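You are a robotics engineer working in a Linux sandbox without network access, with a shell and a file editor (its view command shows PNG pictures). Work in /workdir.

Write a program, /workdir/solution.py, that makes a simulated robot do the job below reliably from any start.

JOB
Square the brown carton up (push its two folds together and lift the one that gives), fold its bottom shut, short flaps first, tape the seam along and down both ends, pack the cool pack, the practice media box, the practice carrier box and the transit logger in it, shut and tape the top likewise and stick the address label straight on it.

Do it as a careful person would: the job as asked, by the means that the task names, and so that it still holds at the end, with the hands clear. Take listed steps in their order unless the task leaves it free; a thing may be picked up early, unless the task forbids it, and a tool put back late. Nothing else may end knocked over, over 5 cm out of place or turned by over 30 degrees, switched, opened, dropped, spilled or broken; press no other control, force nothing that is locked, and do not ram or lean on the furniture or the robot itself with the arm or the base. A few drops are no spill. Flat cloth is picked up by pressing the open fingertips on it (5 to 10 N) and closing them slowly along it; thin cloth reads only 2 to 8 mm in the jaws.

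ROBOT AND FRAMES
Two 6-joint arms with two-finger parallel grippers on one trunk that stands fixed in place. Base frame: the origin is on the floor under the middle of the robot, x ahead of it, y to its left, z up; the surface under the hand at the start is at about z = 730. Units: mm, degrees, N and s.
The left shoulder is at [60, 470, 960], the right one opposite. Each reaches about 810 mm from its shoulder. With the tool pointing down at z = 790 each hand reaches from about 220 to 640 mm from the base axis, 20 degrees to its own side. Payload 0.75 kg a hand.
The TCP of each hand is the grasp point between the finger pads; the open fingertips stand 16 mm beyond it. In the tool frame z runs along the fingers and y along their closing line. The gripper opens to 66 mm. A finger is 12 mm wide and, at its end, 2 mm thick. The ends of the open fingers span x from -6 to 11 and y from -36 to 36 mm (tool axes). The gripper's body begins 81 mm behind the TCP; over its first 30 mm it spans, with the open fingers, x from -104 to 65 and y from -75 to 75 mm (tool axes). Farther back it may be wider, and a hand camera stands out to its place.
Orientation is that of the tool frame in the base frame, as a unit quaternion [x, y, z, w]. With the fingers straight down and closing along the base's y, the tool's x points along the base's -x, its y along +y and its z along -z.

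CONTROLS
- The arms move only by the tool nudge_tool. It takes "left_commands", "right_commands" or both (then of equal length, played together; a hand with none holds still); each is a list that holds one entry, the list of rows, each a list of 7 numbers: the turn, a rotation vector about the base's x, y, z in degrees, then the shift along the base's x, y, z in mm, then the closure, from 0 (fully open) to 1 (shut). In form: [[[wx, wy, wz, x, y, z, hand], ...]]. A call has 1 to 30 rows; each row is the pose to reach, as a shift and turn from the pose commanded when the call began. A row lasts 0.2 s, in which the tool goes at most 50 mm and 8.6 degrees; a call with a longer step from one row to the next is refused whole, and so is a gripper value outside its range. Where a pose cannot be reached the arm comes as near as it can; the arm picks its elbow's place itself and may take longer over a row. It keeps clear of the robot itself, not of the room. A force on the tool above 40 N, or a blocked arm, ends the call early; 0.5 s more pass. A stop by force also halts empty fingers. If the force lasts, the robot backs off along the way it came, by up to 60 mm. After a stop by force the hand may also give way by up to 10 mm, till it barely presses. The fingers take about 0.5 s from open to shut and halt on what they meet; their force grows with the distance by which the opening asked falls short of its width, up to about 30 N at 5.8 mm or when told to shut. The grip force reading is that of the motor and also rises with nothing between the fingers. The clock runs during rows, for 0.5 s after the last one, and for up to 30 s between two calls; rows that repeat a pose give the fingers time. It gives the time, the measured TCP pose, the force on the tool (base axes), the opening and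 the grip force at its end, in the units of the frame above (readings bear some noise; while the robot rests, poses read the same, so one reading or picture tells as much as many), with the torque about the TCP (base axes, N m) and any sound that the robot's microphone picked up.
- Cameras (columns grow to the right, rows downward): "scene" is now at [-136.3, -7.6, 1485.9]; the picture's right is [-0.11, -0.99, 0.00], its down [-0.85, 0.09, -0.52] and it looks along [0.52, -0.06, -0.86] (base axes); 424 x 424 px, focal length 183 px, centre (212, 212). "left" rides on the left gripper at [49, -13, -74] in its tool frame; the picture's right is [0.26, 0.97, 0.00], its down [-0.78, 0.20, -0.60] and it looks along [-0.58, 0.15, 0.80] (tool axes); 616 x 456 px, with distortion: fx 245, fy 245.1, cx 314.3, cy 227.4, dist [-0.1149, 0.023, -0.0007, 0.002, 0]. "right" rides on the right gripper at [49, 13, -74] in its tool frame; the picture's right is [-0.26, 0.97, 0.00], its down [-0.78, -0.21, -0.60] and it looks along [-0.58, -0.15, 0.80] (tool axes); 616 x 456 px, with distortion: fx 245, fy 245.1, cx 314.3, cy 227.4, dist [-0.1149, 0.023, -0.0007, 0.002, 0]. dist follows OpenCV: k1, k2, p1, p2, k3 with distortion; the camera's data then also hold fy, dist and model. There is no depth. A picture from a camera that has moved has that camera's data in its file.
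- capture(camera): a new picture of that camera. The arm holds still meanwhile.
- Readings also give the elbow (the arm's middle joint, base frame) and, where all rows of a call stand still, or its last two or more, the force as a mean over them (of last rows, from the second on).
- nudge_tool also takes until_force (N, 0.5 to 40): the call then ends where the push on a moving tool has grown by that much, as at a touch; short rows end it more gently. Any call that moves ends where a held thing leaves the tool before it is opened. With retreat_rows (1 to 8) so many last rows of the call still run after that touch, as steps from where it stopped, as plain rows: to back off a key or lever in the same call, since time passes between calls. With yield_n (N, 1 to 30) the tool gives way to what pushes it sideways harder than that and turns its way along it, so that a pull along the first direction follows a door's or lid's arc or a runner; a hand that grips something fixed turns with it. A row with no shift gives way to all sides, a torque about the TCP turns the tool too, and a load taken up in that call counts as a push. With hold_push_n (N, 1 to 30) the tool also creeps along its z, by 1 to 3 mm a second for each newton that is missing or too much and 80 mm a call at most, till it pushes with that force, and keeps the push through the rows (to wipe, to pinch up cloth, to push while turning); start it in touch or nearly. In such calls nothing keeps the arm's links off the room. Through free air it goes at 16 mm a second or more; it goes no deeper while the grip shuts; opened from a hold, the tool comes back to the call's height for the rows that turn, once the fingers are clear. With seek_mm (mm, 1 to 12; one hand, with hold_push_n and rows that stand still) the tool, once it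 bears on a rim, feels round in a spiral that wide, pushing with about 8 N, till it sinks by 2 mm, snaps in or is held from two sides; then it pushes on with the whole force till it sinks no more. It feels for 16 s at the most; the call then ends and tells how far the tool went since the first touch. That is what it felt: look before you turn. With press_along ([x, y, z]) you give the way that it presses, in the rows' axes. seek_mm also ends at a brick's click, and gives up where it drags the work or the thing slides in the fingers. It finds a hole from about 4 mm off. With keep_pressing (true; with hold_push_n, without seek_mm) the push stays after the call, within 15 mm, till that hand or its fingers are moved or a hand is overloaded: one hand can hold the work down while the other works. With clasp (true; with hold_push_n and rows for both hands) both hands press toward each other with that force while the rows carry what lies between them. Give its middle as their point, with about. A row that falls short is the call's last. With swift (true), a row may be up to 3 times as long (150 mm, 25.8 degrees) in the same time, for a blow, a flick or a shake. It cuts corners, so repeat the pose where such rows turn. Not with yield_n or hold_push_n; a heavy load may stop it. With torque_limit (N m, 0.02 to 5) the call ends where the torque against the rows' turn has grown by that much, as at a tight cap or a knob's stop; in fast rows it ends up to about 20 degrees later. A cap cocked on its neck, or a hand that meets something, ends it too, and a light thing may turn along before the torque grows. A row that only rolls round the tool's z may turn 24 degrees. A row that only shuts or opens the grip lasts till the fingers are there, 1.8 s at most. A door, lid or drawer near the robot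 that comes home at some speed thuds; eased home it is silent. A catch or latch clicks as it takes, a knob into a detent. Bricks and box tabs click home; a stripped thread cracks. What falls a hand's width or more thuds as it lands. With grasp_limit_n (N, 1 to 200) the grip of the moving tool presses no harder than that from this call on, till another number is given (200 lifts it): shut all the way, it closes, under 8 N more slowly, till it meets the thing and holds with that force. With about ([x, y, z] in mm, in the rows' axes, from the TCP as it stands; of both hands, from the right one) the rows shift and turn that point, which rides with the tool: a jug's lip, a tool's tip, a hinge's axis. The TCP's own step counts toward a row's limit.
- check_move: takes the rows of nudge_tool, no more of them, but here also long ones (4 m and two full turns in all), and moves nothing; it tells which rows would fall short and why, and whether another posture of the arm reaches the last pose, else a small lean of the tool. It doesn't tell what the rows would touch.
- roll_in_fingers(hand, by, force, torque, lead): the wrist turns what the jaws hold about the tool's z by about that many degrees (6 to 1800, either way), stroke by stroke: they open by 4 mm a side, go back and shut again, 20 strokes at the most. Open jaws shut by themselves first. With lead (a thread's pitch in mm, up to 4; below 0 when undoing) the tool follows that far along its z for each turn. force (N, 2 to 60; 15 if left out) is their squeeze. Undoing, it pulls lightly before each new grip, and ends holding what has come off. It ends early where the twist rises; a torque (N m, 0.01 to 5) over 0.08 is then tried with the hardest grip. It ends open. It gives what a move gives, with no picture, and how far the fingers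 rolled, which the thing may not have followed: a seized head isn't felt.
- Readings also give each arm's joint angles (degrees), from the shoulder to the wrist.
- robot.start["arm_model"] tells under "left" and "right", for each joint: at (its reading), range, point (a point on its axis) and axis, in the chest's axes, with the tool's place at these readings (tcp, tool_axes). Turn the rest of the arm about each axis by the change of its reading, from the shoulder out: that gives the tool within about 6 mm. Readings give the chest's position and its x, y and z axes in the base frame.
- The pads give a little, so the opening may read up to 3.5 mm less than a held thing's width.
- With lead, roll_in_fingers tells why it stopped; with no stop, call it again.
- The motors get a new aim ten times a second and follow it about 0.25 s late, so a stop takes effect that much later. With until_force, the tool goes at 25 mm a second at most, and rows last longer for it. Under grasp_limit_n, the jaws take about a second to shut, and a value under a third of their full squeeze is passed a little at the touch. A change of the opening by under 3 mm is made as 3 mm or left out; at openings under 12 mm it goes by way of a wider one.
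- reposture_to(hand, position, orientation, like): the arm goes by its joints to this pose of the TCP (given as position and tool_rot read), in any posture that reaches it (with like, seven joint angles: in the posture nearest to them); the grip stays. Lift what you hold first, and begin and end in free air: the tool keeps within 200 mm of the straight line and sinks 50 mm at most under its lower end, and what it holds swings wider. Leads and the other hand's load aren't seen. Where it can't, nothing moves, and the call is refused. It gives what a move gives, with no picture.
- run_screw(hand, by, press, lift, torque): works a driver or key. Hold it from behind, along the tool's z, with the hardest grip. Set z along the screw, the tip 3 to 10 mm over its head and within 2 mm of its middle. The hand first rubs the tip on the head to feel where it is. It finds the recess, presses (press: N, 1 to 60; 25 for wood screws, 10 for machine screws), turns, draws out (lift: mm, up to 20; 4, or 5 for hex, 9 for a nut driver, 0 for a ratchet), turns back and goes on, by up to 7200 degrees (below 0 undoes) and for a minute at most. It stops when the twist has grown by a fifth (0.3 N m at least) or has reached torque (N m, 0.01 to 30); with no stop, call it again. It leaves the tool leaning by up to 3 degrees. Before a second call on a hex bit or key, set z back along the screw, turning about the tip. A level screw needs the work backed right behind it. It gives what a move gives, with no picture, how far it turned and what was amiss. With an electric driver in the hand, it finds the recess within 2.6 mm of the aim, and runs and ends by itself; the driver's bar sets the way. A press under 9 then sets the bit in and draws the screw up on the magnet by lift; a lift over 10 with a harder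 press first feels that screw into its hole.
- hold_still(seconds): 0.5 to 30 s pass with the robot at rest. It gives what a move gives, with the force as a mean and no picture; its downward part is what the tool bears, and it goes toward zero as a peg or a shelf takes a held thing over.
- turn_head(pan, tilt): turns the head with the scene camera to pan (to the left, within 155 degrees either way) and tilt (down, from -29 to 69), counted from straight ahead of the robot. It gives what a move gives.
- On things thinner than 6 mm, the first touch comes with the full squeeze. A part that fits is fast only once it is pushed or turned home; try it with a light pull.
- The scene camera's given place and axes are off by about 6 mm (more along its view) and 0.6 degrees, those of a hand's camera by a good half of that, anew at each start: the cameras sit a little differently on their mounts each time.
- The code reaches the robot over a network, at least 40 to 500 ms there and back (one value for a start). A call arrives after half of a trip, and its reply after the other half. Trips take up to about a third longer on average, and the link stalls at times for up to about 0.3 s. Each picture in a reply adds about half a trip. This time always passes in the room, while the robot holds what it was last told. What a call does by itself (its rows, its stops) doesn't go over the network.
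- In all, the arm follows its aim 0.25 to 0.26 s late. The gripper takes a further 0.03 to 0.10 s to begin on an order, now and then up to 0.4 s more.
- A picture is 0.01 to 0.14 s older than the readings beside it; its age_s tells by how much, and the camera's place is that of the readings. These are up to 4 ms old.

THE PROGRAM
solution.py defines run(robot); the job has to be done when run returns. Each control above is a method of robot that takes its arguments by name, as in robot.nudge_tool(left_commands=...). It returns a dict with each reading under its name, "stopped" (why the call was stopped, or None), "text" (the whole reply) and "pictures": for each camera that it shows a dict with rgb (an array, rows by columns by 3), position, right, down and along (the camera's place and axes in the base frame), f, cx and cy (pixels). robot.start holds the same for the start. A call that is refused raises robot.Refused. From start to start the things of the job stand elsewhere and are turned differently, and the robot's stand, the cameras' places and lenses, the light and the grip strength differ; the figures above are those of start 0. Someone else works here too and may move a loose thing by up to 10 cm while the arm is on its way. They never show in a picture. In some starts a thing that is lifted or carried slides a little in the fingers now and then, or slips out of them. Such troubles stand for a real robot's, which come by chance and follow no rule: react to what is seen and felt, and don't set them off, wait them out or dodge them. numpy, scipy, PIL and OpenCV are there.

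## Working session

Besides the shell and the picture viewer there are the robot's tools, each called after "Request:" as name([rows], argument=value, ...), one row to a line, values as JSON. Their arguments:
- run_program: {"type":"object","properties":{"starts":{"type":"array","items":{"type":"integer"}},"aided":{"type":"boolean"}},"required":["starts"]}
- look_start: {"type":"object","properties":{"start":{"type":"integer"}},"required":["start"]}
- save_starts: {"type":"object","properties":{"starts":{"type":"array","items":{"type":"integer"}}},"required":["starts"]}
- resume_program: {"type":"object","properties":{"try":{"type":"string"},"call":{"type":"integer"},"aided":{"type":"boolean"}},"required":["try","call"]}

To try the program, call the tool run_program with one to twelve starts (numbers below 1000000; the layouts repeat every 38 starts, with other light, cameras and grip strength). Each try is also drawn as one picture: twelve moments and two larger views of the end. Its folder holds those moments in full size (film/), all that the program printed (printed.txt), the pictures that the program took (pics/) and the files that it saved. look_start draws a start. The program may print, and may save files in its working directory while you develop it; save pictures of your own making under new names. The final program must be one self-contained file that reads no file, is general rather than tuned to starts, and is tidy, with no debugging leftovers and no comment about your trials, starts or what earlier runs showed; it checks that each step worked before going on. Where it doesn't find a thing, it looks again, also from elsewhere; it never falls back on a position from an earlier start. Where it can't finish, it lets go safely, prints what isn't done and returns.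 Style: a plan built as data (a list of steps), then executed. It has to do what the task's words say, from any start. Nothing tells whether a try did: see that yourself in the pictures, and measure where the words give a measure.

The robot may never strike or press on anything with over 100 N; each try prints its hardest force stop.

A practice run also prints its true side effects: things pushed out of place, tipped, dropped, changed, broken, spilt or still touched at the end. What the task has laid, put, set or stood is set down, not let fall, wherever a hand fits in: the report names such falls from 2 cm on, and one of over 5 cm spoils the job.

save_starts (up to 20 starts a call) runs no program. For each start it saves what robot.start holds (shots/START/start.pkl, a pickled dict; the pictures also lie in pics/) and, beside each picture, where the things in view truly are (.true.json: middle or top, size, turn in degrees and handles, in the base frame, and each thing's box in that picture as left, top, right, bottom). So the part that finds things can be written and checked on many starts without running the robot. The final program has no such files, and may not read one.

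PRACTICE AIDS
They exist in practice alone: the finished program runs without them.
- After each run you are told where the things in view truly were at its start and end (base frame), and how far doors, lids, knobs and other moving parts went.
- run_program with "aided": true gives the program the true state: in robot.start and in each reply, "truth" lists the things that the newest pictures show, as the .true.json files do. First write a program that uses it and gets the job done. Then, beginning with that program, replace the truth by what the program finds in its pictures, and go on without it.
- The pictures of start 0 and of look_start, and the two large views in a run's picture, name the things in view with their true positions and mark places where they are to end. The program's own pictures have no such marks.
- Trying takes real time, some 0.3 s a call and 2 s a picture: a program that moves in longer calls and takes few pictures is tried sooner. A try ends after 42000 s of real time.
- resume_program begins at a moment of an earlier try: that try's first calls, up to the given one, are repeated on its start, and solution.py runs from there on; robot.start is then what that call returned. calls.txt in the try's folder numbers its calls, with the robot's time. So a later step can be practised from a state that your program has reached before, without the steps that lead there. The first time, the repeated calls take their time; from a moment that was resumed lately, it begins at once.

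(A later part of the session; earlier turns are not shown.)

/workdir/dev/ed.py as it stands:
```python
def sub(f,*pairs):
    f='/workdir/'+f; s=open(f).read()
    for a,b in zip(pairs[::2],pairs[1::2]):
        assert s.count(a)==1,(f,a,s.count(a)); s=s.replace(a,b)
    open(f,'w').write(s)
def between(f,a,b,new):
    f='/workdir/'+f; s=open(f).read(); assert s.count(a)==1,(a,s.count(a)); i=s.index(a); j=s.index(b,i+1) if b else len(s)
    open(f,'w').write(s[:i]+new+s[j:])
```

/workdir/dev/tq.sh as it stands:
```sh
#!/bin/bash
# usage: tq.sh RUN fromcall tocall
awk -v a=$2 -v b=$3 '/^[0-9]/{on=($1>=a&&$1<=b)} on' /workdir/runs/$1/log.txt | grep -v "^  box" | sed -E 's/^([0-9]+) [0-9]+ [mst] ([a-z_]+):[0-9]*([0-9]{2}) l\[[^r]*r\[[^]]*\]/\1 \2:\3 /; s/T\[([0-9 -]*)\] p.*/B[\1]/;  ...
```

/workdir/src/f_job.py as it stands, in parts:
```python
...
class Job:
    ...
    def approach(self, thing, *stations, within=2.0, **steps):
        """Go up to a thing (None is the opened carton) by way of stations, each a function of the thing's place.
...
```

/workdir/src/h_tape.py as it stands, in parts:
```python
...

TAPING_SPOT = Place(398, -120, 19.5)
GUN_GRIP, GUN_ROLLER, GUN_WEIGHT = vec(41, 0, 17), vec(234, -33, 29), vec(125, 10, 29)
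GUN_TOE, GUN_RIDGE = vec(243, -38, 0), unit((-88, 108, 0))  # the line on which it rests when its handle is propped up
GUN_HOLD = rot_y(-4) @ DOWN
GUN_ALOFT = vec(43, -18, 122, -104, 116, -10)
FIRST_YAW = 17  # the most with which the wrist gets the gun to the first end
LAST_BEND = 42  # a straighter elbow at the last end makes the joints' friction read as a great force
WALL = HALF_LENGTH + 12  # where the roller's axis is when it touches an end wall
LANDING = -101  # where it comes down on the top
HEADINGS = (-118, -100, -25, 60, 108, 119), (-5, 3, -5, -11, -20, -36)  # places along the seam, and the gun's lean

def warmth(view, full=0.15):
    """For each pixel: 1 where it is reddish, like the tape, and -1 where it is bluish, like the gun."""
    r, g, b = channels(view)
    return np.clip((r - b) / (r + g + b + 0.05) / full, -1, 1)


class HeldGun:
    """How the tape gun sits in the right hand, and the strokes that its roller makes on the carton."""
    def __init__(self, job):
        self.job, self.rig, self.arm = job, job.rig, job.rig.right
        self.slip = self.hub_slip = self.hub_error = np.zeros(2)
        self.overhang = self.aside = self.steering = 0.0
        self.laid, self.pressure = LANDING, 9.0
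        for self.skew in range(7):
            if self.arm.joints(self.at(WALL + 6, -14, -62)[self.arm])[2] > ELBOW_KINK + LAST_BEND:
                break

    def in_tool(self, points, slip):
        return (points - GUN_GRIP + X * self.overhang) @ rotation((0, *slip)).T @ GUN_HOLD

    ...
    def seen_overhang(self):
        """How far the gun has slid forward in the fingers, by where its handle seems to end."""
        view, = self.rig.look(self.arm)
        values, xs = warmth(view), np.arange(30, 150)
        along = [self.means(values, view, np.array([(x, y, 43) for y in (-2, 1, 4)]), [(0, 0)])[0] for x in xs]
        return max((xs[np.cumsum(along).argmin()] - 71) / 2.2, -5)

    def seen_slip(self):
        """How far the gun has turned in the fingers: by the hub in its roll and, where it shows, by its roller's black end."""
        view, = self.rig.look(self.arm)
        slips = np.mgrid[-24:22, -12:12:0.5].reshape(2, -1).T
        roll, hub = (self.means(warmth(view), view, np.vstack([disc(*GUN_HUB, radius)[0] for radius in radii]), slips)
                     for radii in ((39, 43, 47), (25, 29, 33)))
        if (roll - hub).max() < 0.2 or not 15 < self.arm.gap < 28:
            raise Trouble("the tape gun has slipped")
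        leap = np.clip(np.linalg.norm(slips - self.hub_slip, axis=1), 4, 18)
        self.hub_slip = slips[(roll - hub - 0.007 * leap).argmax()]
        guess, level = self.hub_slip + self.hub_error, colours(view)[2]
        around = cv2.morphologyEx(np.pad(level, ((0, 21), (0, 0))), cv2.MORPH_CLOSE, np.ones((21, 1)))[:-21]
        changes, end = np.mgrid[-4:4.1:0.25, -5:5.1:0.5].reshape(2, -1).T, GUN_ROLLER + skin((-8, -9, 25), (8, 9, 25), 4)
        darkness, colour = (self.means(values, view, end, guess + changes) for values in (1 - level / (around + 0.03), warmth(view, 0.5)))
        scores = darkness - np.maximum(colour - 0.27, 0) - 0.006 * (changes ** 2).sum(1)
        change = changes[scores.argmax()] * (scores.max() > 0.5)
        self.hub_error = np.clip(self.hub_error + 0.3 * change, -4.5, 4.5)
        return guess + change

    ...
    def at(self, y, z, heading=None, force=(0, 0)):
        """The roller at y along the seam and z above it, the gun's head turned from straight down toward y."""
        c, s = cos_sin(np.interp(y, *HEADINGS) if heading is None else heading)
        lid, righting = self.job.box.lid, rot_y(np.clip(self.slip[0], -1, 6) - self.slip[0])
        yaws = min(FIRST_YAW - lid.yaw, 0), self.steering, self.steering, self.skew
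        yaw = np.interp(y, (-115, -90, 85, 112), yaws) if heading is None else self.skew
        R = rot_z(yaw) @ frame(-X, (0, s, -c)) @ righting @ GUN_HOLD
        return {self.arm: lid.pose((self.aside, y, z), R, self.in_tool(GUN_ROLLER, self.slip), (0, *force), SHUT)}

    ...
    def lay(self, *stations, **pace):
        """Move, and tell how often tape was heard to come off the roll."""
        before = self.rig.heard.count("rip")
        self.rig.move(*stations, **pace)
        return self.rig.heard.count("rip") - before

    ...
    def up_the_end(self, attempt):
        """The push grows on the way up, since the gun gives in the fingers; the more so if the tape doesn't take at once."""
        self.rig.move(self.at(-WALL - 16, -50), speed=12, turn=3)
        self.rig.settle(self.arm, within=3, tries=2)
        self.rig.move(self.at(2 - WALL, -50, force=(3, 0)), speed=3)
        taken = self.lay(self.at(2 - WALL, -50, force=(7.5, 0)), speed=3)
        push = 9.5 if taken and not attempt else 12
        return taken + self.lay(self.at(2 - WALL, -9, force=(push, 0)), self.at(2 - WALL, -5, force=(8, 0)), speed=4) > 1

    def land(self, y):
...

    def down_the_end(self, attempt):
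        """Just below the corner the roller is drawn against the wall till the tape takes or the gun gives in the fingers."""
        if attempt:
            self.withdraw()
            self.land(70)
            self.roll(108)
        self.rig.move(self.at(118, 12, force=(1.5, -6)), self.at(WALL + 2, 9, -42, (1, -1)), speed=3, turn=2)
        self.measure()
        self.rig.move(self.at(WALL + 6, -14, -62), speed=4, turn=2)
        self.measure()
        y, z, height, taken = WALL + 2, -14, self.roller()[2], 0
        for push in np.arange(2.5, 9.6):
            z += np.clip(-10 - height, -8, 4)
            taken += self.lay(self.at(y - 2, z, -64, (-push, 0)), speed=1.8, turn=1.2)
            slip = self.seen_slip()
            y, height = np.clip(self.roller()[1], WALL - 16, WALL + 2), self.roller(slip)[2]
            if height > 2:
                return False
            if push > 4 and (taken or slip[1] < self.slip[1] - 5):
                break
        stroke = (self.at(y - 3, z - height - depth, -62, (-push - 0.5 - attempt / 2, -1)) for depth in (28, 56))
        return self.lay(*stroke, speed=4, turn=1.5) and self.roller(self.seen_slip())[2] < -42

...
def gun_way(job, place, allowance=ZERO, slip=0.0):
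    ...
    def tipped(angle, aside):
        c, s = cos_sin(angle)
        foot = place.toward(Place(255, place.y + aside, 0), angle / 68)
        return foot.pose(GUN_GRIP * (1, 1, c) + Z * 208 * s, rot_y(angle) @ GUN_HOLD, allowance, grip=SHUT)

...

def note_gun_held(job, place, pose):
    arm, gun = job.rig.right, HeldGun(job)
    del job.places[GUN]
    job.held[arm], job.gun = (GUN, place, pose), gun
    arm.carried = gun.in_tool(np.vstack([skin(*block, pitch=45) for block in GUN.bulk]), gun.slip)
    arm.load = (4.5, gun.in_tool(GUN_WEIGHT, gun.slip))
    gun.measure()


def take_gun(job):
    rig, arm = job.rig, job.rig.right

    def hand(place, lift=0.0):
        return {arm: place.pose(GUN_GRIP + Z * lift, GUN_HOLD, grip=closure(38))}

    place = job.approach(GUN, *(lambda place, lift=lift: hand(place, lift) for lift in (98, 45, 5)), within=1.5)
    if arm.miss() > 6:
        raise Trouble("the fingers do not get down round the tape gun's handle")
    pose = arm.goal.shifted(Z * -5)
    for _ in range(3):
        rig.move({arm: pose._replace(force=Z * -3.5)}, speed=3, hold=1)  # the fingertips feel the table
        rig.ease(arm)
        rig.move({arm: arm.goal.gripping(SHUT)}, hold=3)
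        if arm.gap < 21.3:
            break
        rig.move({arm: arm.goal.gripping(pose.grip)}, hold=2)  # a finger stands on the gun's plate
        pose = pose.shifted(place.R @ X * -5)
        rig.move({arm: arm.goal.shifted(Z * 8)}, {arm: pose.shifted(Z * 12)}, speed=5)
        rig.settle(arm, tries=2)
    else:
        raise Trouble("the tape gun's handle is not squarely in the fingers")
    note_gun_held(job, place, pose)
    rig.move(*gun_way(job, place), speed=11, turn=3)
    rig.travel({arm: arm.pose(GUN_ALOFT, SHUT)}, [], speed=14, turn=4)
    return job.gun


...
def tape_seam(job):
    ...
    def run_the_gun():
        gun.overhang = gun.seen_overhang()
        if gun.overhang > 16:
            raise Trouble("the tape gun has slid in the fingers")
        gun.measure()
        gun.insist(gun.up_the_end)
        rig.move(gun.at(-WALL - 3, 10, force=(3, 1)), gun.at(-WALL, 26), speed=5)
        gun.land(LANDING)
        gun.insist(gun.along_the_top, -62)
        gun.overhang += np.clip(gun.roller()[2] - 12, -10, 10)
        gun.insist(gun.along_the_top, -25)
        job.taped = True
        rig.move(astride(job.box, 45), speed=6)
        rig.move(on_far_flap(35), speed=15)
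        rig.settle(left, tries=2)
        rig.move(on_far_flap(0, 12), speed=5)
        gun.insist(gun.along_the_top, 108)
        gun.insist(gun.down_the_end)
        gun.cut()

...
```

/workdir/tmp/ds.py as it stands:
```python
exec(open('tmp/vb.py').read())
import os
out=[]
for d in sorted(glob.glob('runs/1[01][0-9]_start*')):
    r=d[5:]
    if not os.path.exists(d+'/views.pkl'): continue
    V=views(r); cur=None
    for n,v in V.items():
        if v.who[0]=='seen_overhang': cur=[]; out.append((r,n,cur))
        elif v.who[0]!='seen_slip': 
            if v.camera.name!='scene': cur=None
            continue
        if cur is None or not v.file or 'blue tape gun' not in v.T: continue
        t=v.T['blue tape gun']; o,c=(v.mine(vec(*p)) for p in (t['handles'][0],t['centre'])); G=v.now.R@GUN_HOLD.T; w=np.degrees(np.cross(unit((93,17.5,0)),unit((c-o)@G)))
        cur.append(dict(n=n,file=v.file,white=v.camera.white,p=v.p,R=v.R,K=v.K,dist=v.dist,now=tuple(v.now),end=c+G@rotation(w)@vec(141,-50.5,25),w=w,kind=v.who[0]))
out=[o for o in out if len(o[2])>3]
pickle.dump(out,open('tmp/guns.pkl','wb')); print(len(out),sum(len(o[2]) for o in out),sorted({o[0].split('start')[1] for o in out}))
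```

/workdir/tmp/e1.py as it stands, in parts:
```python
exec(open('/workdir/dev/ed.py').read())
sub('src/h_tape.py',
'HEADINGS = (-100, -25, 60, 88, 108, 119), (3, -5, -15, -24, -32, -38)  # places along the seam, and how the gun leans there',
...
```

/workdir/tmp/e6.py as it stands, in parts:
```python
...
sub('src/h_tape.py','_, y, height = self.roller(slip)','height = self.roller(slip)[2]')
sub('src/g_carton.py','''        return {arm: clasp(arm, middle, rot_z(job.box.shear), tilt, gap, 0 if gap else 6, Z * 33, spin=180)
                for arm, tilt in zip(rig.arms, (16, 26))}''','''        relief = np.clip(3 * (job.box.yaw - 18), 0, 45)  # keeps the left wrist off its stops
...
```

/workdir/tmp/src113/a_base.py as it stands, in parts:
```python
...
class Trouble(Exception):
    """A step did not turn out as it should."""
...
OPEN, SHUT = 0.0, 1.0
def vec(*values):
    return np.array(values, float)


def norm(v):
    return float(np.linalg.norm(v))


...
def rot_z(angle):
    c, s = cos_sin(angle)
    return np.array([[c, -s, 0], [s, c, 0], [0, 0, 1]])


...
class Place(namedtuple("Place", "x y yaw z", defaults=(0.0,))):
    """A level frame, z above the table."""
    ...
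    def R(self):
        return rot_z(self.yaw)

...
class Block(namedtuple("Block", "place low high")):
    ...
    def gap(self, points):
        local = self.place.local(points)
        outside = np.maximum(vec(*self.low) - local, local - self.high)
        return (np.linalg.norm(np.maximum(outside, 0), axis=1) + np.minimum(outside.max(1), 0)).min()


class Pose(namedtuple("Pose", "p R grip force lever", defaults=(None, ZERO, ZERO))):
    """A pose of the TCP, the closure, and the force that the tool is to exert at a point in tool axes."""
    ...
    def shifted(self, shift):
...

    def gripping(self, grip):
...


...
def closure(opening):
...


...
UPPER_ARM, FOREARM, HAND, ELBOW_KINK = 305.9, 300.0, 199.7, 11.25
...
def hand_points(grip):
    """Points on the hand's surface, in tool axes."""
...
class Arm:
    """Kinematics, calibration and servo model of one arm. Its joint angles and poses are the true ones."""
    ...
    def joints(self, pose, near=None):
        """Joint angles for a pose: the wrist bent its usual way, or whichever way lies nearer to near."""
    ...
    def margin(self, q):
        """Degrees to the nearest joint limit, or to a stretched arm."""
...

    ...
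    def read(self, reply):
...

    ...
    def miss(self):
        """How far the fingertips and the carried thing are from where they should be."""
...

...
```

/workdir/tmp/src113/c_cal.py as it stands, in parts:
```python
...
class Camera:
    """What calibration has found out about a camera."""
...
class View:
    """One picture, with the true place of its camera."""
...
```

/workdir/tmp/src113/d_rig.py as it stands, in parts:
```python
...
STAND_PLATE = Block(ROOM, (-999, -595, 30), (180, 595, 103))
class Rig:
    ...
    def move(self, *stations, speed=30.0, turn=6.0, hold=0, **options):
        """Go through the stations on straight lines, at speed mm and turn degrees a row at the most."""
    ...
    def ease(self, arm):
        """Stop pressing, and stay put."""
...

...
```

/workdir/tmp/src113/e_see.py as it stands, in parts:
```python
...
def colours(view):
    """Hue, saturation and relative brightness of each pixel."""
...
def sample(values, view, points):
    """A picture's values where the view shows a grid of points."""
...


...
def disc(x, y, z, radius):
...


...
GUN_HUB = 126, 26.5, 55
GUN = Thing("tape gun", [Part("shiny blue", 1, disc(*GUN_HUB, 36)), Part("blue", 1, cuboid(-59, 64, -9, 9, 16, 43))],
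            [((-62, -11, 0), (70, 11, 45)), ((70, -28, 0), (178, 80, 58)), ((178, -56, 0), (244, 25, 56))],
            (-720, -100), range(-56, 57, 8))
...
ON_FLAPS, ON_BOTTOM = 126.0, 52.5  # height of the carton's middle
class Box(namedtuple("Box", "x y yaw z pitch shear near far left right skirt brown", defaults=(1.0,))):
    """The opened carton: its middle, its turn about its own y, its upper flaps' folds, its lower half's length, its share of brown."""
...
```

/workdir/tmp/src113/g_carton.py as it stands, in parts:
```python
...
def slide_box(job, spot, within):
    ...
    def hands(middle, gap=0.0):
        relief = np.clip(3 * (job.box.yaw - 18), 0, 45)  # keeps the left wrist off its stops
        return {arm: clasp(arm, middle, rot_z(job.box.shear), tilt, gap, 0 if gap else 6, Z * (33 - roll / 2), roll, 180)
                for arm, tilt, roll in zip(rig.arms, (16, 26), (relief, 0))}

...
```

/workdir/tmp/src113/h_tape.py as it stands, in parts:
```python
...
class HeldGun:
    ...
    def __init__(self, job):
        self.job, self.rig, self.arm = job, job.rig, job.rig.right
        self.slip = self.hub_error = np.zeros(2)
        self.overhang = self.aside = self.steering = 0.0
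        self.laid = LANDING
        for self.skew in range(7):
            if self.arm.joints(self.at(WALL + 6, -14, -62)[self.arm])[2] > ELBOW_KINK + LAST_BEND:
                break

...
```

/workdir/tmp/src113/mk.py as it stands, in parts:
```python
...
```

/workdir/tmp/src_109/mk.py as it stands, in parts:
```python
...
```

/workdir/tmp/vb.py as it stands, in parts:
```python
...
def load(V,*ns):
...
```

```bash
cd /workdir && dev/tq.sh 114_start119 790 882 130 | sed 's/down_the_end/dte/'; dev/tq.sh 114_start119 664 708 130
```

```text
790 roll:13 e[1 -1 -1]g19 roller[3 -55 13]  gun(-8.8 1.6) T[11 -2 19 -6 -1]
792 roll:13 e[2 -2 1]g19 roller[4 -45 13]  gun(-8.8 0.7) T[11 -1 19 -5 -1]
794 roll:13 e[2 0 0]g19 rip roller[3 -28 13] 
795 run_the_gun:20 e[2 0 1]g19 roller[3 -28 14] 
796 run_the_gun:21 e[2 0 1]g19 roller[3 -28 14] 
797 run_the_gun:22 e[2 0 1]g19 roller[3 -28 14] 
798 run_the_gun:23 e[2 0 1]g19 roller[3 -28 13]  gun(-8.8 1.6) T[11 -2 19 -6 0]
800 roll:13 e[1 -1 0]g19 roller[2 -31 13]  gun(-8.8 1.1) T[12 -1 19 -6 0]
802 roll:13 e[2 -1 0]g19 rip roller[3 -13 13]  gun(-8.8 1.6) T[11 -1 19 -6 0]
804 roll:13 e[1 -2 0]g19 rip roller[2 4 13]  gun(-8.8 1.6) T[11 -1 19 -6 0]
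806 roll:13 e[1 -1 0]g19 rip roller[2 25 13]  gun(-8.8 1.6) T[10 -1 19 -5 1]
808 roll:13 e[1 -1 0]g19 rip roller[2 42 14]  gun(-8.8 2.1) T[11 -1 19 -6 0]
810 roll:13 e[1 -1 -1]g19 rip roller[2 61 13]  gun(-8.8 2.1) T[10 0 19 -6 0]
812 roll:13 e[1 0 -3]g19 roller[0 78 13]  gun(-8.8 5.7) T[10 0 19 -5 3]
814 roll:13 e[1 2 -4]g19 rip, rip roller[1 99 15] 
816 dte:33 e[-2 0 1]g19 roller[-3 133 6]  gun(-6.8 -0.3) T[11 -1 18 -4 -2]
818 dte:35 e[1 -3 4]g19 roller[0 133 -16]  gun(-6.8 1.6) T[11 1 18 -4 -2]
820 dte:40 e[5 -7 5]g19 roller[2 124 -15]  gun(-7.8 1.6) T[10 0 18 -4 -2]
822 dte:40 e[4 -4 -5]g20 roller[2 120 -19]  gun(-8.8 -0.8) T[10 -1 19 -6 -3]
824 dte:40 e[5 -7 -4]g20 roller[3 114 -15]  gun(-8.8 -6.3) T[11 -2 19 -6 -6]
826 dte:48 e[7 -9 0]g21 roller[4 107 -31] 
827 withdraw:55 e[2 -1 -3]g21 roller[-1 134 -34] 
828 withdraw:56 e[3 -2 -5]g21 roller[-2 135 29] 
829 withdraw:57 e[-2 3 -1]g21 roller[-6 138 33] 
830 land:00 e[-2 0 9]g21 roller[-4 139 35] 
831 land:01 e[-1 2 4]g19 roller[-4 71 29]  gun(-5.8 2.1) T[15 -2 19 -2 -1]
833 land:03 e[-1 1 4]g19 roller[-3 71 26] 
835 land:04 e[-1 -1 0]g19 roller[-6 69 22] 
836 land:05 e[-1 2 5]g18 rip roller[-2 73 17]  gun(-6.8 2.1) T[15 -1 19 -3 0]
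838 roll:13 e[-1 4 0]g18 roller[-5 73 17]  gun(-5.8 1.1) T[14 -1 19 -3 0]
840 roll:13 e[-1 4 -3]g19 roller[-7 85 16]  gun(-6.8 2.1) T[13 -1 19 -4 0]
842 roll:13 e[-1 3 -5]g19 rip roller[-6 100 14] 
844 dte:33 e[-4 3 4]g19 roller[-7 135 10]  gun(-6.8 1.1) T[13 0 19 -3 -1]
846 dte:35 e[0 -1 7]g19 roller[-5 134 -11]  gun(-6.8 2.6) T[13 0 18 -3 -1]
848 dte:40 e[4 -3 8]g19 roller[-1 125 -14]  gun(-7.8 2.1) T[13 0 19 -4 -1]
850 dte:40 e[3 -4 -3]g19 roller[-3 120 -17]  gun(-8.8 -2.9) T[13 -1 20 -6 -3]
852 dte:40 e[5 -5 -3]g20 roller[-1 116 -15]  gun( 12.2 -11.3) T[13 -2 22 -7 -5]
854 dte:48 e[6 -7 1]g21 roller[-1 109 -19] 
855 withdraw:55 e[0 2 -2]g21 roller[4 137 -20] 
856 withdraw:56 e[0 1 -3]g21 roller[4 137 31] 
856 withdraw:57 e[0 1 -3]g21 roller[4 137 31] 
857 land:00 e[0 0 6]g21 roller[6 137 33] 
858 land:01 e[0 3 0]g19 roller[4 72 25]  gun(-4.8 2.6) T[17 -2 19 -1 -1]
860 land:03 e[-1 2 0]g19 roller[3 72 22] 
862 land:04 e[1 -1 -1]g19 roller[4 68 22] 
863 land:05 e[0 2 7]g18 rip roller[8 73 19]  gun(-6.8 7.7) T[15 -2 20 -2 0]
865 roll:13 e[1 1 0]g18 roller[5 66 21]  gun(-7.8 4.7) T[16 -1 20 -4 1]
867 roll:13 e[1 1 -2]g18 roller[3 83 19]  gun(-6.8 4.7) T[16 0 20 -3 1]
869 roll:13 e[-1 3 -3]g19 rip roller[3 100 20] 
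871 dte:33 e[-2 2 3]g18 roller[2 134 8]  gun(-6.8 2.1) T[15 0 20 -3 0]
873 dte:35 e[1 1 9]g18 roller[6 135 -9]  gun(-6.8 1.1) T[15 0 19 -3 0]
875 dte:40 e[1 -1 -2]g19 roller[5 126 -17]  gun(-11.8 1.1) T[14 -1 21 -6 -2]
877 dte:40 e[3 -3 -3]g20F[2 20 -10] roller[6 123 -13]  gun( 12.2 -11.3) T[14 -2 21 -7 -4]
879 dte:40 e[4 -3 -3]g20 roller[7 120 -9]  gun( 11.2 -11.8) T[14 -3 22 -7 -5]
881 dte:48 e[8 -10 2]g21 roller[9 111 -22] 
882 withdraw:55 e[1 1 -2]g21 roller[6 135 -23] 


665 roll:13 e[1 1 0]g19 rip roller[-1 4 11]  gun(-4.2 1.1) T[11 0 17 -1 1]
667 roll:13 e[1 -1 0]g19 rip roller[0 21 11]  gun(-4.2 0.1) T[12 -1 17 -2 0]
669 roll:13 e[2 1 -1]g19 rip roller[-1 44 10]  gun(-4.2 1.1) T[11 0 17 -2 1]
671 roll:13 e[1 2 -1]g19 rip roller[-2 62 10]  gun(-4.2 0.6) T[11 0 17 -1 0]
673 roll:13 e[1 0 -3]g19 rip roller[-3 76 10]  gun( 20.9 -12.8) T[12 0 17 -1 1]
675 roll:13 e[-5 10 0]g19 roller[-7 113 5] 
676 land:00 e[-1 0 1]g19 roller[-6 115 27] 
677 land:01 e[0 1 -1]g19 roller[-6 36 24]  gun( 20.9 -11.8) T[12 -2 16 1 0]
679 land:03 e[-1 2 -2]g19 snap roller[-7 38 20] 
680 land:04 e[0 1 1]g19 roller[-4 37 23] 
681 land:05 e[-1 3 -12]g19 roller[-10 34 -1]  gun( 20.9 -13.3) T[12 0 17 -2 0]
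683 roll:13 e[3 1 0]g19 roller[0 29 1]  gun( 20.9 -12.8) T[11 0 18 -2 0]
685 roll:13 e[2 1 -5]g19 roller[-4 40 -5]  gun( 20.9 -11.8) T[10 0 17 -3 1]
687 roll:13 e[2 -4 -13]g20 roller[-8 48 -12]  gun( 20.9 -10.8) T[10 1 18 -2 5]
689 roll:13 e[-5 3 -23]g19 roller[-18 91 -20]  gun( 20.9 -12.8) T[11 0 17 -2 -1]
691 roll:13 e[-5 5 -24]g19 roller[-17 110 -22] 
692 land:00 e[1 -1 -2]g19 roller[5 110 25] 
693 land:01 e[0 1 0]g19 roller[5 37 25]  gun( 20.9 -12.8) T[11 0 18 -2 -1]
695 land:03 e[1 -1 1]g19 roller[6 35 23] 
696 land:04 e[1 1 1]g19 roller[5 37 23] 
697 land:05 e[-2 4 -13]g19 roller[-4 37 -2]  gun( 20.9 -12.8) T[10 -1 18 -2 0]
699 roll:13 e[2 0 -4]g19 roller[4 31 -3]  gun( 19.9 -13.3) T[10 0 18 -4 0]
701 roll:13 e[2 0 -6]g19 roller[1 43 -7]  gun( 19.9 -12.3) T[9 0 18 -5 1]
703 roll:13 e[1 -3 -14]g20 roller[-2 50 -13]  gun( 19.9 -11.3) T[9 0 19 -4 3]
705 roll:13 e[-7 3 -27]g19 roller[-13 91 -25]  gun( 19.9 -12.8) T[10 -1 19 -4 -1]
707 roll:13 e[-7 6 -29]g19 roller[-14 110 -26] 
708 withdraw:55 e[-2 -1 1]g19 roller[1 137 -25] 
```

```bash
cd /workdir && cat dev/dw2.py; python3 dev/dw2.py 114 | cut -c1-230
```

```text
import re,sys,glob
for f in sorted(sum((glob.glob(f'/workdir/runs/{r}*/log.txt') for r in sys.argv[1:]),[])):
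    L=open(f).read().splitlines(); seq=[]; out=[]
    for l in L+['0 0 m x:1']:
        if not re.match(r'\d',l):
            if 'STOP' in l and seq: seq.append('STOP')
            continue
        if 'down_the_end' in l:
            r=l[l.index(' r['):]; e=re.search(r'e\[(\S+) (\S+) (\S+)\]',r); F=re.search(r'F\[(\S+) (\S+) (\S+?)\]',r); R=re.search(r' R\[(\S+) (\S+) (\S+?)\]',r); b=re.search(r'roller\[(\S+) (\S+) (\S+?)\]',r)
            seq.append(f"{b[2]}{'/%s,%s,%s'%R.groups() if R else ''}e{e[3]}{'F'+F[2] if F else ''}{'*'*r.count('rip')}")
        elif seq: print(f.split('/')[3].replace('_start',':'),*seq[1:7]); seq=[]
114:119 134e6 130e5 129e1 127e-2 122e-3 114e-5
114:119 133e4 124e5 120e-5 114e-4 107e0
114:119 134e7 125e8 120e-3 116e-3 109e1
114:119 135e9 126e-2 123e-3F20 120e-3 111e2
114:119 133e3 129e2 125e-7 122e-7 117e-7 108e-4
114:119 133e5 128e5 125e-3 122e-4 117e-5F20 106e-2
114:119 134e5 126e6 123e-4F20 119e-5F21 108e1
114:119 134e4 128e1* 126e-5 123e-7 116e-1
114:119 133e5 128e4 125e-4 121e-3F20 114e-5 103e-2
114:119 134e3 129e-4 125e-8 122e-7 111e-4
114:152 134e1 124e-6 123e-7F21 123e-10* 122e-4**
114:152 133e6 124e4 123e-3* 122e-4 121e1***
114:153 134e11 125e7 121e1F21 115e0 107e0 101e8*
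114:153 135e5 128e7 127e3 123e-3 116e-2 108e2
114:153 132e2 128e0 126e-5 121e-9 115e-8 103e-5**
114:154 133e6 124e3 123e-4* 122e-5F21* 119e1**
114:154 131e5 124e0* 121e-4 120e-6F21 118e1***
114:156 135e4 123e-3* 122e-6 121e-7 121e0**
114:156 136e10 125e10 124e6 123e1* 122e6**
114:157 131e7 127e8 126e7* 125e5 122e2*
114:157 133e5 127e6 126e1 124e-3* 119e3*
114:160 132e2 126e-6 124e-8F22* 123e-9F22 119e-1**
114:160 132e8 126e8 125e3* 124e0F20* 122e4**
114:162 135e10 124e3 122e-3 120e-2* 118e4*
114:162 137e10 125e8 123e0* 122e-1 119e4
114:162 136e9 124e9 121e0 120e-2F20* 119e5*
114:167 132e12 125e9 124e2* 122e1F21 121e8*
114:167 134e2 125e2 123e-7 121e-6F21* 120e-1**
114:168 132e6 120e2 117e-6 113e-5* 107e-1*
114:168 134e2 123e-2 121e-7 120e-9 117e-9* 111e-4*
114:169 131e4 121e-2 118e-6 116e-7 111e-6* 104e-2*
114:169 133e6 129e6 127e0* 125e-3 122e0**
114:170 134e9 125e7 124e0F21* 123e-1F21 121e6**
114:170 134e9 125e10 124e2F20 123e-1* 120e7
114:170 133e3 124e2 123e-6F20* 121e-6 116e-1***
```

```bash
cd /workdir
cat > tmp/fs.py <<'E'
exec(open('tmp/vb.py').read())
GUN_GRIP=vec(52,0,17)
class O: pass
def gun(x,y,yaw):
    g=HeldGun.__new__(HeldGun); g.slip=np.zeros(2); g.overhang=g.aside=g.steering=g.skew=0; g.arm=Arm('right'); g.job=O(); g.job.box=Box(x,y,yaw,ON_BOTTOM,0,0,90,90,90,90,ON_BOTTOM); return g
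def info(g,*a):
    p=g.at(*a)[g.arm]; q=g.arm.joints(p); P=hand_points(1)@p.R.T+p.p
    return '(%d %d %d)'%(STAND_PLATE.gap(P),q[2]-ELBOW_KINK,g.arm.margin(q))
print(ON_BOTTOM,ON_FLAPS,gun(398,-120,19.5).job.box.lid)
for x,y,yaw in ((398,-120,19.5),(398,-120,23),(420,-120,23),(440,-120,25),(398,-150,15),(420,-150,18),(420,-170,14)):
    g=gun(x,y,yaw); print(x,y,yaw,'first',info(g,-WALL-16,-50),info(g,-150,70),'| top',*[f'{h}'+info(g,WALL+2,-14,h) for h in (-64,-70,-76)],'| low',*[f'{h}'+info(g,WALL-4,-56,h) for h in (-62,-66,-70)])
E
python3 tmp/fs.py
```

```text
52.5 126.0 Place(x=398, y=-120, yaw=19.5, z=105.0)
398 -120 19.5 first (123 129 16) (218 122 26) | top -64(33 42 10) -70(23 36 5) -76(10 29 0) | low -62(18 45 7) -66(8 41 4) -70(-1 37 1)
398 -120 23 first (126 127 16) (224 120 25) | top -64(23 51 14) -70(11 46 9) -76(-2 41 5) | low -62(6 53 11) -66(-2 50 8) -70(-4 46 5)
420 -120 23 first (137 123 13) (240 116 21) | top -64(40 50 13) -70(27 45 9) -76(14 40 5) | low -62(18 52 11) -66(8 49 8) -70(-1 45 5)
440 -120 25 first (152 119 11) (256 112 18) | top -64(50 53 15) -70(35 49 11) -76(24 44 7) | low -62(19 55 12) -66(8 52 9) -70(-1 49 6)
398 -150 15 first (119 134 14) (210 127 23) | top -64(50 46 11) -70(40 40 7) -76(24 34 2) | low -62(18 49 9) -66(8 45 6) -70(-1 40 3)
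420 -150 18 first (131 129 6) (231 122 11) | top -64(55 51 14) -70(40 46 10) -76(24 41 5) | low -62(19 54 11) -66(9 50 8) -70(0 46 5)
420 -170 14 first (125 133 8) (223 125 14) | top -64(56 51 14) -70(41 45 9) -76(25 40 5) | low -62(19 53 11) -66(9 50 8) -70(0 46 5)
```

```bash
cd /workdir && python3 tmp/ds.py | cut -c1-20 && cat > tmp/e3.py <<'E'
exec(open('tmp/vb.py').read())
D=pickle.load(open('tmp/guns.pkl','rb'))
class O: pass
slips = np.mgrid[-24:24, -12:12].reshape(2, -1).T
def one(o):
    r,n0,L=o; out=[]
    g=HeldGun.__new__(HeldGun); g.overhang=0; g.arm=O(); g.rig=O()
    for d in L:
        v=View.__new__(View); v.camera=Camera('right'); v.camera.white=d['white']; v.p,v.R,v.K,v.dist,v.maps=d['p'],d['R'],d['K'],d['dist'],{}; v.rgb=np.array(Image.open(d['file']).convert('RGB'))
        g.arm.now=Pose(*d['now']); g.rig.look=lambda a:[v]
        if d['kind']=='seen_overhang':
            g.overhang=g.seen_overhang(); P=[np.array([g.in_tool(np.vstack([disc(*GUN_HUB, radius)[0] for radius in radii]),s) for s in slips]) for radii in ((39, 43, 47), (25, 29, 33))]; continue
        w=warmth(v); out.append((r,d['n'],g.overhang,d['w'][1:],[sample(w,v,p@g.arm.now.R.T+g.arm.now.p).mean(1).astype(np.float16) for p in P]))
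    return out
import multiprocessing
pickle.dump(multiprocessing.Pool(2).map(one,[o for o in D if int(o[0][:3])>=107]),open('tmp/maps.pkl','wb'))
E
time OMP_NUM_THREADS=1 python3 tmp/e3.py; cat > tmp/e4.py <<'E'
import pickle,numpy as np
M=pickle.load(open('tmp/maps.pkl','rb')); slips = np.mgrid[-24:24, -12:12].reshape(2, -1).T
def test(name,rule):
    bad=[];n=0
    for L in M:
        last=np.zeros(2)
        for r,k,o,w,(a,b) in L:
            s=a.astype(float)-b; last=slips[rule(s,last).argmax()]; n+=1
            if abs(last-w+(1.5,0)).max()>6.5: bad.append(f"{r.replace('_start',':')}/{k}{last}{w.round().astype(int)}".replace('  ',' '))
    print(name,n,len(bad),*bad[:14])
leap=lambda l:np.clip(np.linalg.norm(slips-l,axis=1),4,18)
ex=lambda c:(slips[:,0]-2*slips[:,1]>c)*1.0
test('plain',lambda s,l:s)
test('ex26',lambda s,l:s-ex(26))
test('ex26+leap',lambda s,l:s-ex(26)-.004*leap(l))
test('tw',lambda s,l:s-.012*np.maximum(abs(slips[:,1])-2,0)-ex(30))
test('tw2',lambda s,l:s-.02*np.maximum(abs(slips[:,1])-2,0))
E
python3 tmp/e4.py | cut -c1-520
```

```text
145 4111 ['1', '11',
plain 2984 71 107:76/567[8 6][11 -1] 107:76/569[8 6][11 -1] 107:76/575[8 6][11 -1] 107:76/582[8 6][11 -1] 107:76/586[7 6][10 -1] 109:119/788[ 22 -12][0 0] 109:119/794[ 21 -12][-1 -1] 109:119/899[ 23 -11][-1 6] 109:119/901[ 23 -10][0 8] 109:119/903[23 -9][-1 8] 109:122/718[-19 -11][-10  0] 109:122/722[-18 -12][-10  0] 109:122/728[-19 -11][-10  0] 109:122/733[-18 -12][-11  0]
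ex26 2984 32 107:76/567[8 6][11 -1] 107:76/569[8 6][11 -1] 107:76/575[8 6][11 -1] 107:76/582[8 6][11 -1] 107:76/586[7 6][10 -1] 109:122/718[-19 -11][-10  0] 109:122/722[-18 -12][-10  0] 109:122/728[-19 -11][-10  0] 109:122/733[-18 -12][-11  0] 109:122/756[-18 -10][-11 -1] 109:122/758[-19 -11][-10 -3] 109:122/760[-18 -12][-10 -4] 109:122/762[-17 -10][-9 -5] 109:76/577[5 6][ 7 -1]
ex26+leap 2984 27 107:76/567[8 6][11 -1] 107:76/569[8 6][11 -1] 107:76/575[8 6][11 -1] 107:76/582[8 6][11 -1] 107:76/586[7 6][10 -1] 109:122/758[-19 -11][-10 -3] 109:122/760[-18 -12][-10 -4] 109:122/762[-17 -10][-9 -5] 109:76/577[5 6][ 7 -1] 109:76/585[5 6][ 7 -1] 109:76/589[5 6][ 7 -1] 109:76/591[4 6][ 7 -1] 109:88/319[23 10][24 -1] 113:119/1225[-20 11][-17  1]
tw 2984 4 114:119/305[-22  0][-5 0] 114:119/651[3 6][ 7 -1] 114:119/1205[1 7][ 4 -3] 114:119/1209[0 6][ 2 -1]
tw2 2984 7 109:119/705[-2 -1][ 1 -8] 109:119/899[ 23 -11][-1 6] 109:119/903[23 -9][-1 8] 109:119/905[22 -4][-1 9] 114:119/297[-3 -2][ 0 -9] 114:119/305[-22  0][-5 0] 114:119/688[ 22 -10][-2 5]
real	0m50.321s
user	1m20.806s
sys	0m14.562s
```

```bash
cd /workdir && cat > tmp/edit.py <<'E'
exec(open('/workdir/dev/ed.py').read())
sub('src/h_tape.py',
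"vec(41, 0, 17), vec(234","vec(51, 0, 17), vec(234",
"argmin()] - 71) / 2.2","argmin()] - 59) / 2.2",
"Z * 208 * s","Z * 198 * s",
"Place(398, -120, 19.5)","Place(418, -119, 21.5)",
"FIRST_YAW = 17","FIRST_YAW = 20",
"self.slip = self.hub_slip = self.hub_error","self.slip = self.hub_error",
"""        slips = np.mgrid[-24:22, -12:12:0.5].reshape(2, -1).T
""","""        slips = np.mgrid[-20:22, -12:12:0.5].reshape(2, -1).T
        slips = slips[slips @ (1, -2) <= 30]  # beyond that, the handle's end would be taken for the hub
""",
"""        leap = np.clip(np.linalg.norm(slips - self.hub_slip, axis=1), 4, 18)
        self.hub_slip = slips[(roll - hub - 0.007 * leap).argmax()]
        guess, level = self.hub_slip + self.hub_error, colours(view)[2]
""","""        unlikely = 0.012 * np.maximum(abs(slips[:, 1]), 2)
        guess, level = slips[(roll - hub - unlikely).argmax()] + self.hub_error, colours(view)[2]
""",
"yaw = np.interp(y, (-115, -90, 85, 112), yaws) if heading is None else self.skew\n        R = rot_z(yaw)","R = rot_z(np.interp(y, (-115, -90, 82, 108), yaws))",
"""        self.rig.move(self.at(-WALL - 16, -50), speed=12, turn=3)""","""        self.rig.move(self.at(-WALL - 16, -50), speed=12, turn=3)""",
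"""        return taken + self.lay(self.at(2 - WALL, -9, force=(push, 0)), self.at(2 - WALL, -5, force=(8, 0)), speed=4) > 1
""","""        return taken + self.lay(self.at(2 - WALL, -9, -19, (push, 0)), self.at(2 - WALL, -5, -17, (8, 0)), speed=4) > 1
""",
"(-5, 3, -5, -11, -20, -36)","(-7, 3, -5, -11, -20, -36)",
"self.rig.move(self.at(WALL + 6, -14, -62), speed=4, turn=2)","self.rig.move(self.at(WALL + 6, -14, -68), speed=4, turn=2)",
"self.at(WALL + 6, -14, -62)[self.arm]","self.at(WALL + 2, -14, -68)[self.arm]",
"self.at(y - 2, z, -64, (-push, 0))","self.at(y - 2, z, -70, (-push, 0))",
"""        stroke = (self.at(y - 3, z - height - depth, -62, (-push - 0.5 - attempt / 2, -1)) for depth in (28, 56))
""","""        force = -push - 0.5 - attempt / 2, -1
        stroke = (self.at(y - 3, z - height - depth, heading, force) for depth, heading in ((28, -67), (56, -61)))
""",
"gun.overhang > 16","gun.overhang > 18",
"gun.at(-WALL, 26), speed=5)","gun.at(-WALL, 26), speed=5, turn=3)",
)
between('src/h_tape.py',"def take_gun(job):","    note_gun_held(job, place, pose)\n",'''def take_gun(job):
    """The fingers slide along the handle till they push the gun by its plate: the nearer its head, the firmer the hold."""
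    rig, arm = job.rig, job.rig.right

    def hand(place, lift):
        return {arm: place.pose(GUN_GRIP + (-13, 0, lift), GUN_HOLD, grip=closure(38))}

    place = job.approach(GUN, *(lambda place, lift=lift: hand(place, lift) for lift in (98, 45, 5)), within=1.5)
    if arm.miss() > 6:
        raise Trouble("the fingers do not get down round the tape gun's handle")
    behind = arm.goal.shifted(Z * -5)
    pose = behind.shifted(place.R @ X * 20)
    rig.move({arm: behind._replace(force=Z * -3.5)}, {arm: pose._replace(force=Z * -2.5)}, speed=3, hold=1)
    rig.ease(arm)
    rig.move({arm: arm.goal.gripping(SHUT)}, hold=3)
    if arm.gap > 21.3:
        raise Trouble("the tape gun's handle is not deep enough in the fingers")
''')
E
python3 tmp/edit.py; (timeout 560 python3 dev/dry.py "[18,1]" "1:" 2>&1 | tail -60 | cut -c1-150 | grep -v "fold_\|buckle\|square_up" > tmp/d1.txt &  timeout 560 python3 dev/dry.py "[2,17]" "1:" 2>&1 | tail -60 | cut -c1-150 | grep -v "fold_\|buckle\|square_up" >tmp/d2.txt; wait); cat tmp/d1.txt tmp/d2.txt
```

```text
18 930; 1 967; 
stand_up:190 r tape 18:3 n1
tape_seam:338 l elbow 18:48 1:48 n2
tape_seam:339 l elbow 18:52 1:52 n2
take_gun:212 r box 18:4 n1
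take_gun:217 r box 18:3 n1
take_gun:217 r tape 18:-4 1:-4 n2
take_gun:218 r tape 18:-4 1:-4 n2
take_gun:218 r box 18:5 n1
take_gun:219 r box 18:5 n1
take_gun:223 r box 18:4 n1
take_gun:223 r level 18:-44 1:-44 n2
take_gun:224 r level 18:-55 1:-53 n2
put_gun_back:237 r level 18:-56 1:-54 n2
put_gun_back:239 r level 18:-44 1:-44 n2
set_down:208 r box 18:6 n1
set_down:214 r tape 18:2 1:2 n2
inspect:249 r box 18:5 n1
turn_over:229 r tape 18:2 1:2 n2
turn_over:232 r tape 18:2 1:2 n2
spread_flaps:279 l box 18:6 1:6 n2
spread_flaps:279 r box 18:6 1:6 n2
set_down:211 l box 18:3 1:3 n2
set_down:214 l cool 18:-8 1:-8 n2
set_down:215 l cool 18:-1 1:-1 n2
set_down:208 l box 18:7 1:7 n2
set_down:214 l media 18:-12 1:-12 n2
set_down:214 l box 18:5 1:5 n2
set_down:215 l media 18:-9 1:-9 n2
set_down:215 l box 18:7 1:7 n2
set_down:214 l carrier 18:-10 1:-10 n2
set_down:215 l carrier 18:-1 1:-1 n2
set_down:214 l transit 18:-5 1:-5 n2
set_down:215 l transit 18:0 1:0 n2
slide_box:210 l margin 18:2 1:2 n2
slide_box:211 l margin 18:2 1:2 n2
slide_box:211 r tape 18:2 1:2 n2
slide_box:212 l margin 18:1 1:1 n2
slide_box:212 r tape 18:2 1:2 n2
down_the_end:147 r elbow 18:50 1:50 n2
down_the_end:152 r elbow 18:50 1:50 n2
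set_down:211 r box 18:5 n1
set_down:214 r box 18:5 n1
put_gun_back:237 r margin 1:3 n1
pick:187 l media 1:3 n1
2 970; 17 989; 
inspect:249 l elbow 2:46 17:46 n2
tape_seam:338 l elbow 2:48 17:48 n2
tape_seam:339 l elbow 2:52 17:52 n2
take_gun:217 r tape 2:-4 17:-4 n2
take_gun:218 r tape 2:-4 17:-4 n2
take_gun:223 r level 2:-44 17:-44 n2
take_gun:224 r level 2:-48 17:-48 n2
put_gun_back:237 r level 2:-48 17:-48 n2
put_gun_back:237 r margin 2:1 17:1 n2
put_gun_back:239 r margin 2:3 17:3 n2
put_gun_back:239 r level 2:-44 17:-44 n2
set_down:214 r tape 2:2 17:2 n2
spread_flaps:279 l box 2:6 17:6 n2
spread_flaps:279 r box 2:6 17:6 n2
pack:280 l elbow 2:47 17:47 n2
pack:282 l elbow 2:48 17:48 n2
set_down:211 l box 2:3 17:3 n2
set_down:214 l cool 2:-8 17:-8 n2
set_down:215 l cool 2:-1 17:-1 n2
pack:285 l elbow 2:47 17:47 n2
pick:187 l media 2:3 n1
set_down:208 l box 2:7 17:7 n2
set_down:214 l media 2:-12 17:-12 n2
set_down:214 l box 2:5 17:5 n2
set_down:215 l media 2:-9 17:-9 n2
set_down:215 l box 2:7 17:7 n2
pack:278 l elbow 2:52 17:52 n2
set_down:214 l carrier 2:-10 17:-10 n2
set_down:215 l carrier 2:-1 17:-1 n2
set_down:215 l elbow 2:50 17:50 n2
pick:187 l elbow 2:52 17:52 n2
set_down:214 l transit 2:-5 17:-5 n2
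set_down:215 l transit 2:0 17:0 n2
slide_box:210 l margin 2:2 17:2 n2
slide_box:211 l margin 2:2 17:2 n2
slide_box:212 l margin 2:1 17:1 n2
down_the_end:147 r elbow 2:50 17:50 n2
down_the_end:152 r elbow 2:50 17:50 n2
```

```bash
cd /workdir && cat > tmp/edit.py <<'E'
exec(open('/workdir/dev/ed.py').read())
sub('src/g_carton.py',"np.clip(3 * (job.box.yaw - 18), 0, 45)","np.clip(3 * (max(job.box.yaw, spot.yaw) - 18), 0, 45)")
E
python3 tmp/edit.py; timeout 560 python3 dev/dry.py "[18]" "1:18" 2>&1 | cut -c1-150 | grep "slide_box"; echo "PLAN[8:]=[Step('again',tape_seam,(),2),Step('again2',tape_seam,(),2)]" > tmp/x2.py; python3 src/mk.py dev TRIES=2 EXTRA=tmp/x2.py
```

```text
slide_box:211 r tape 18:2 n1
slide_box:212 r tape 18:2 n1
```

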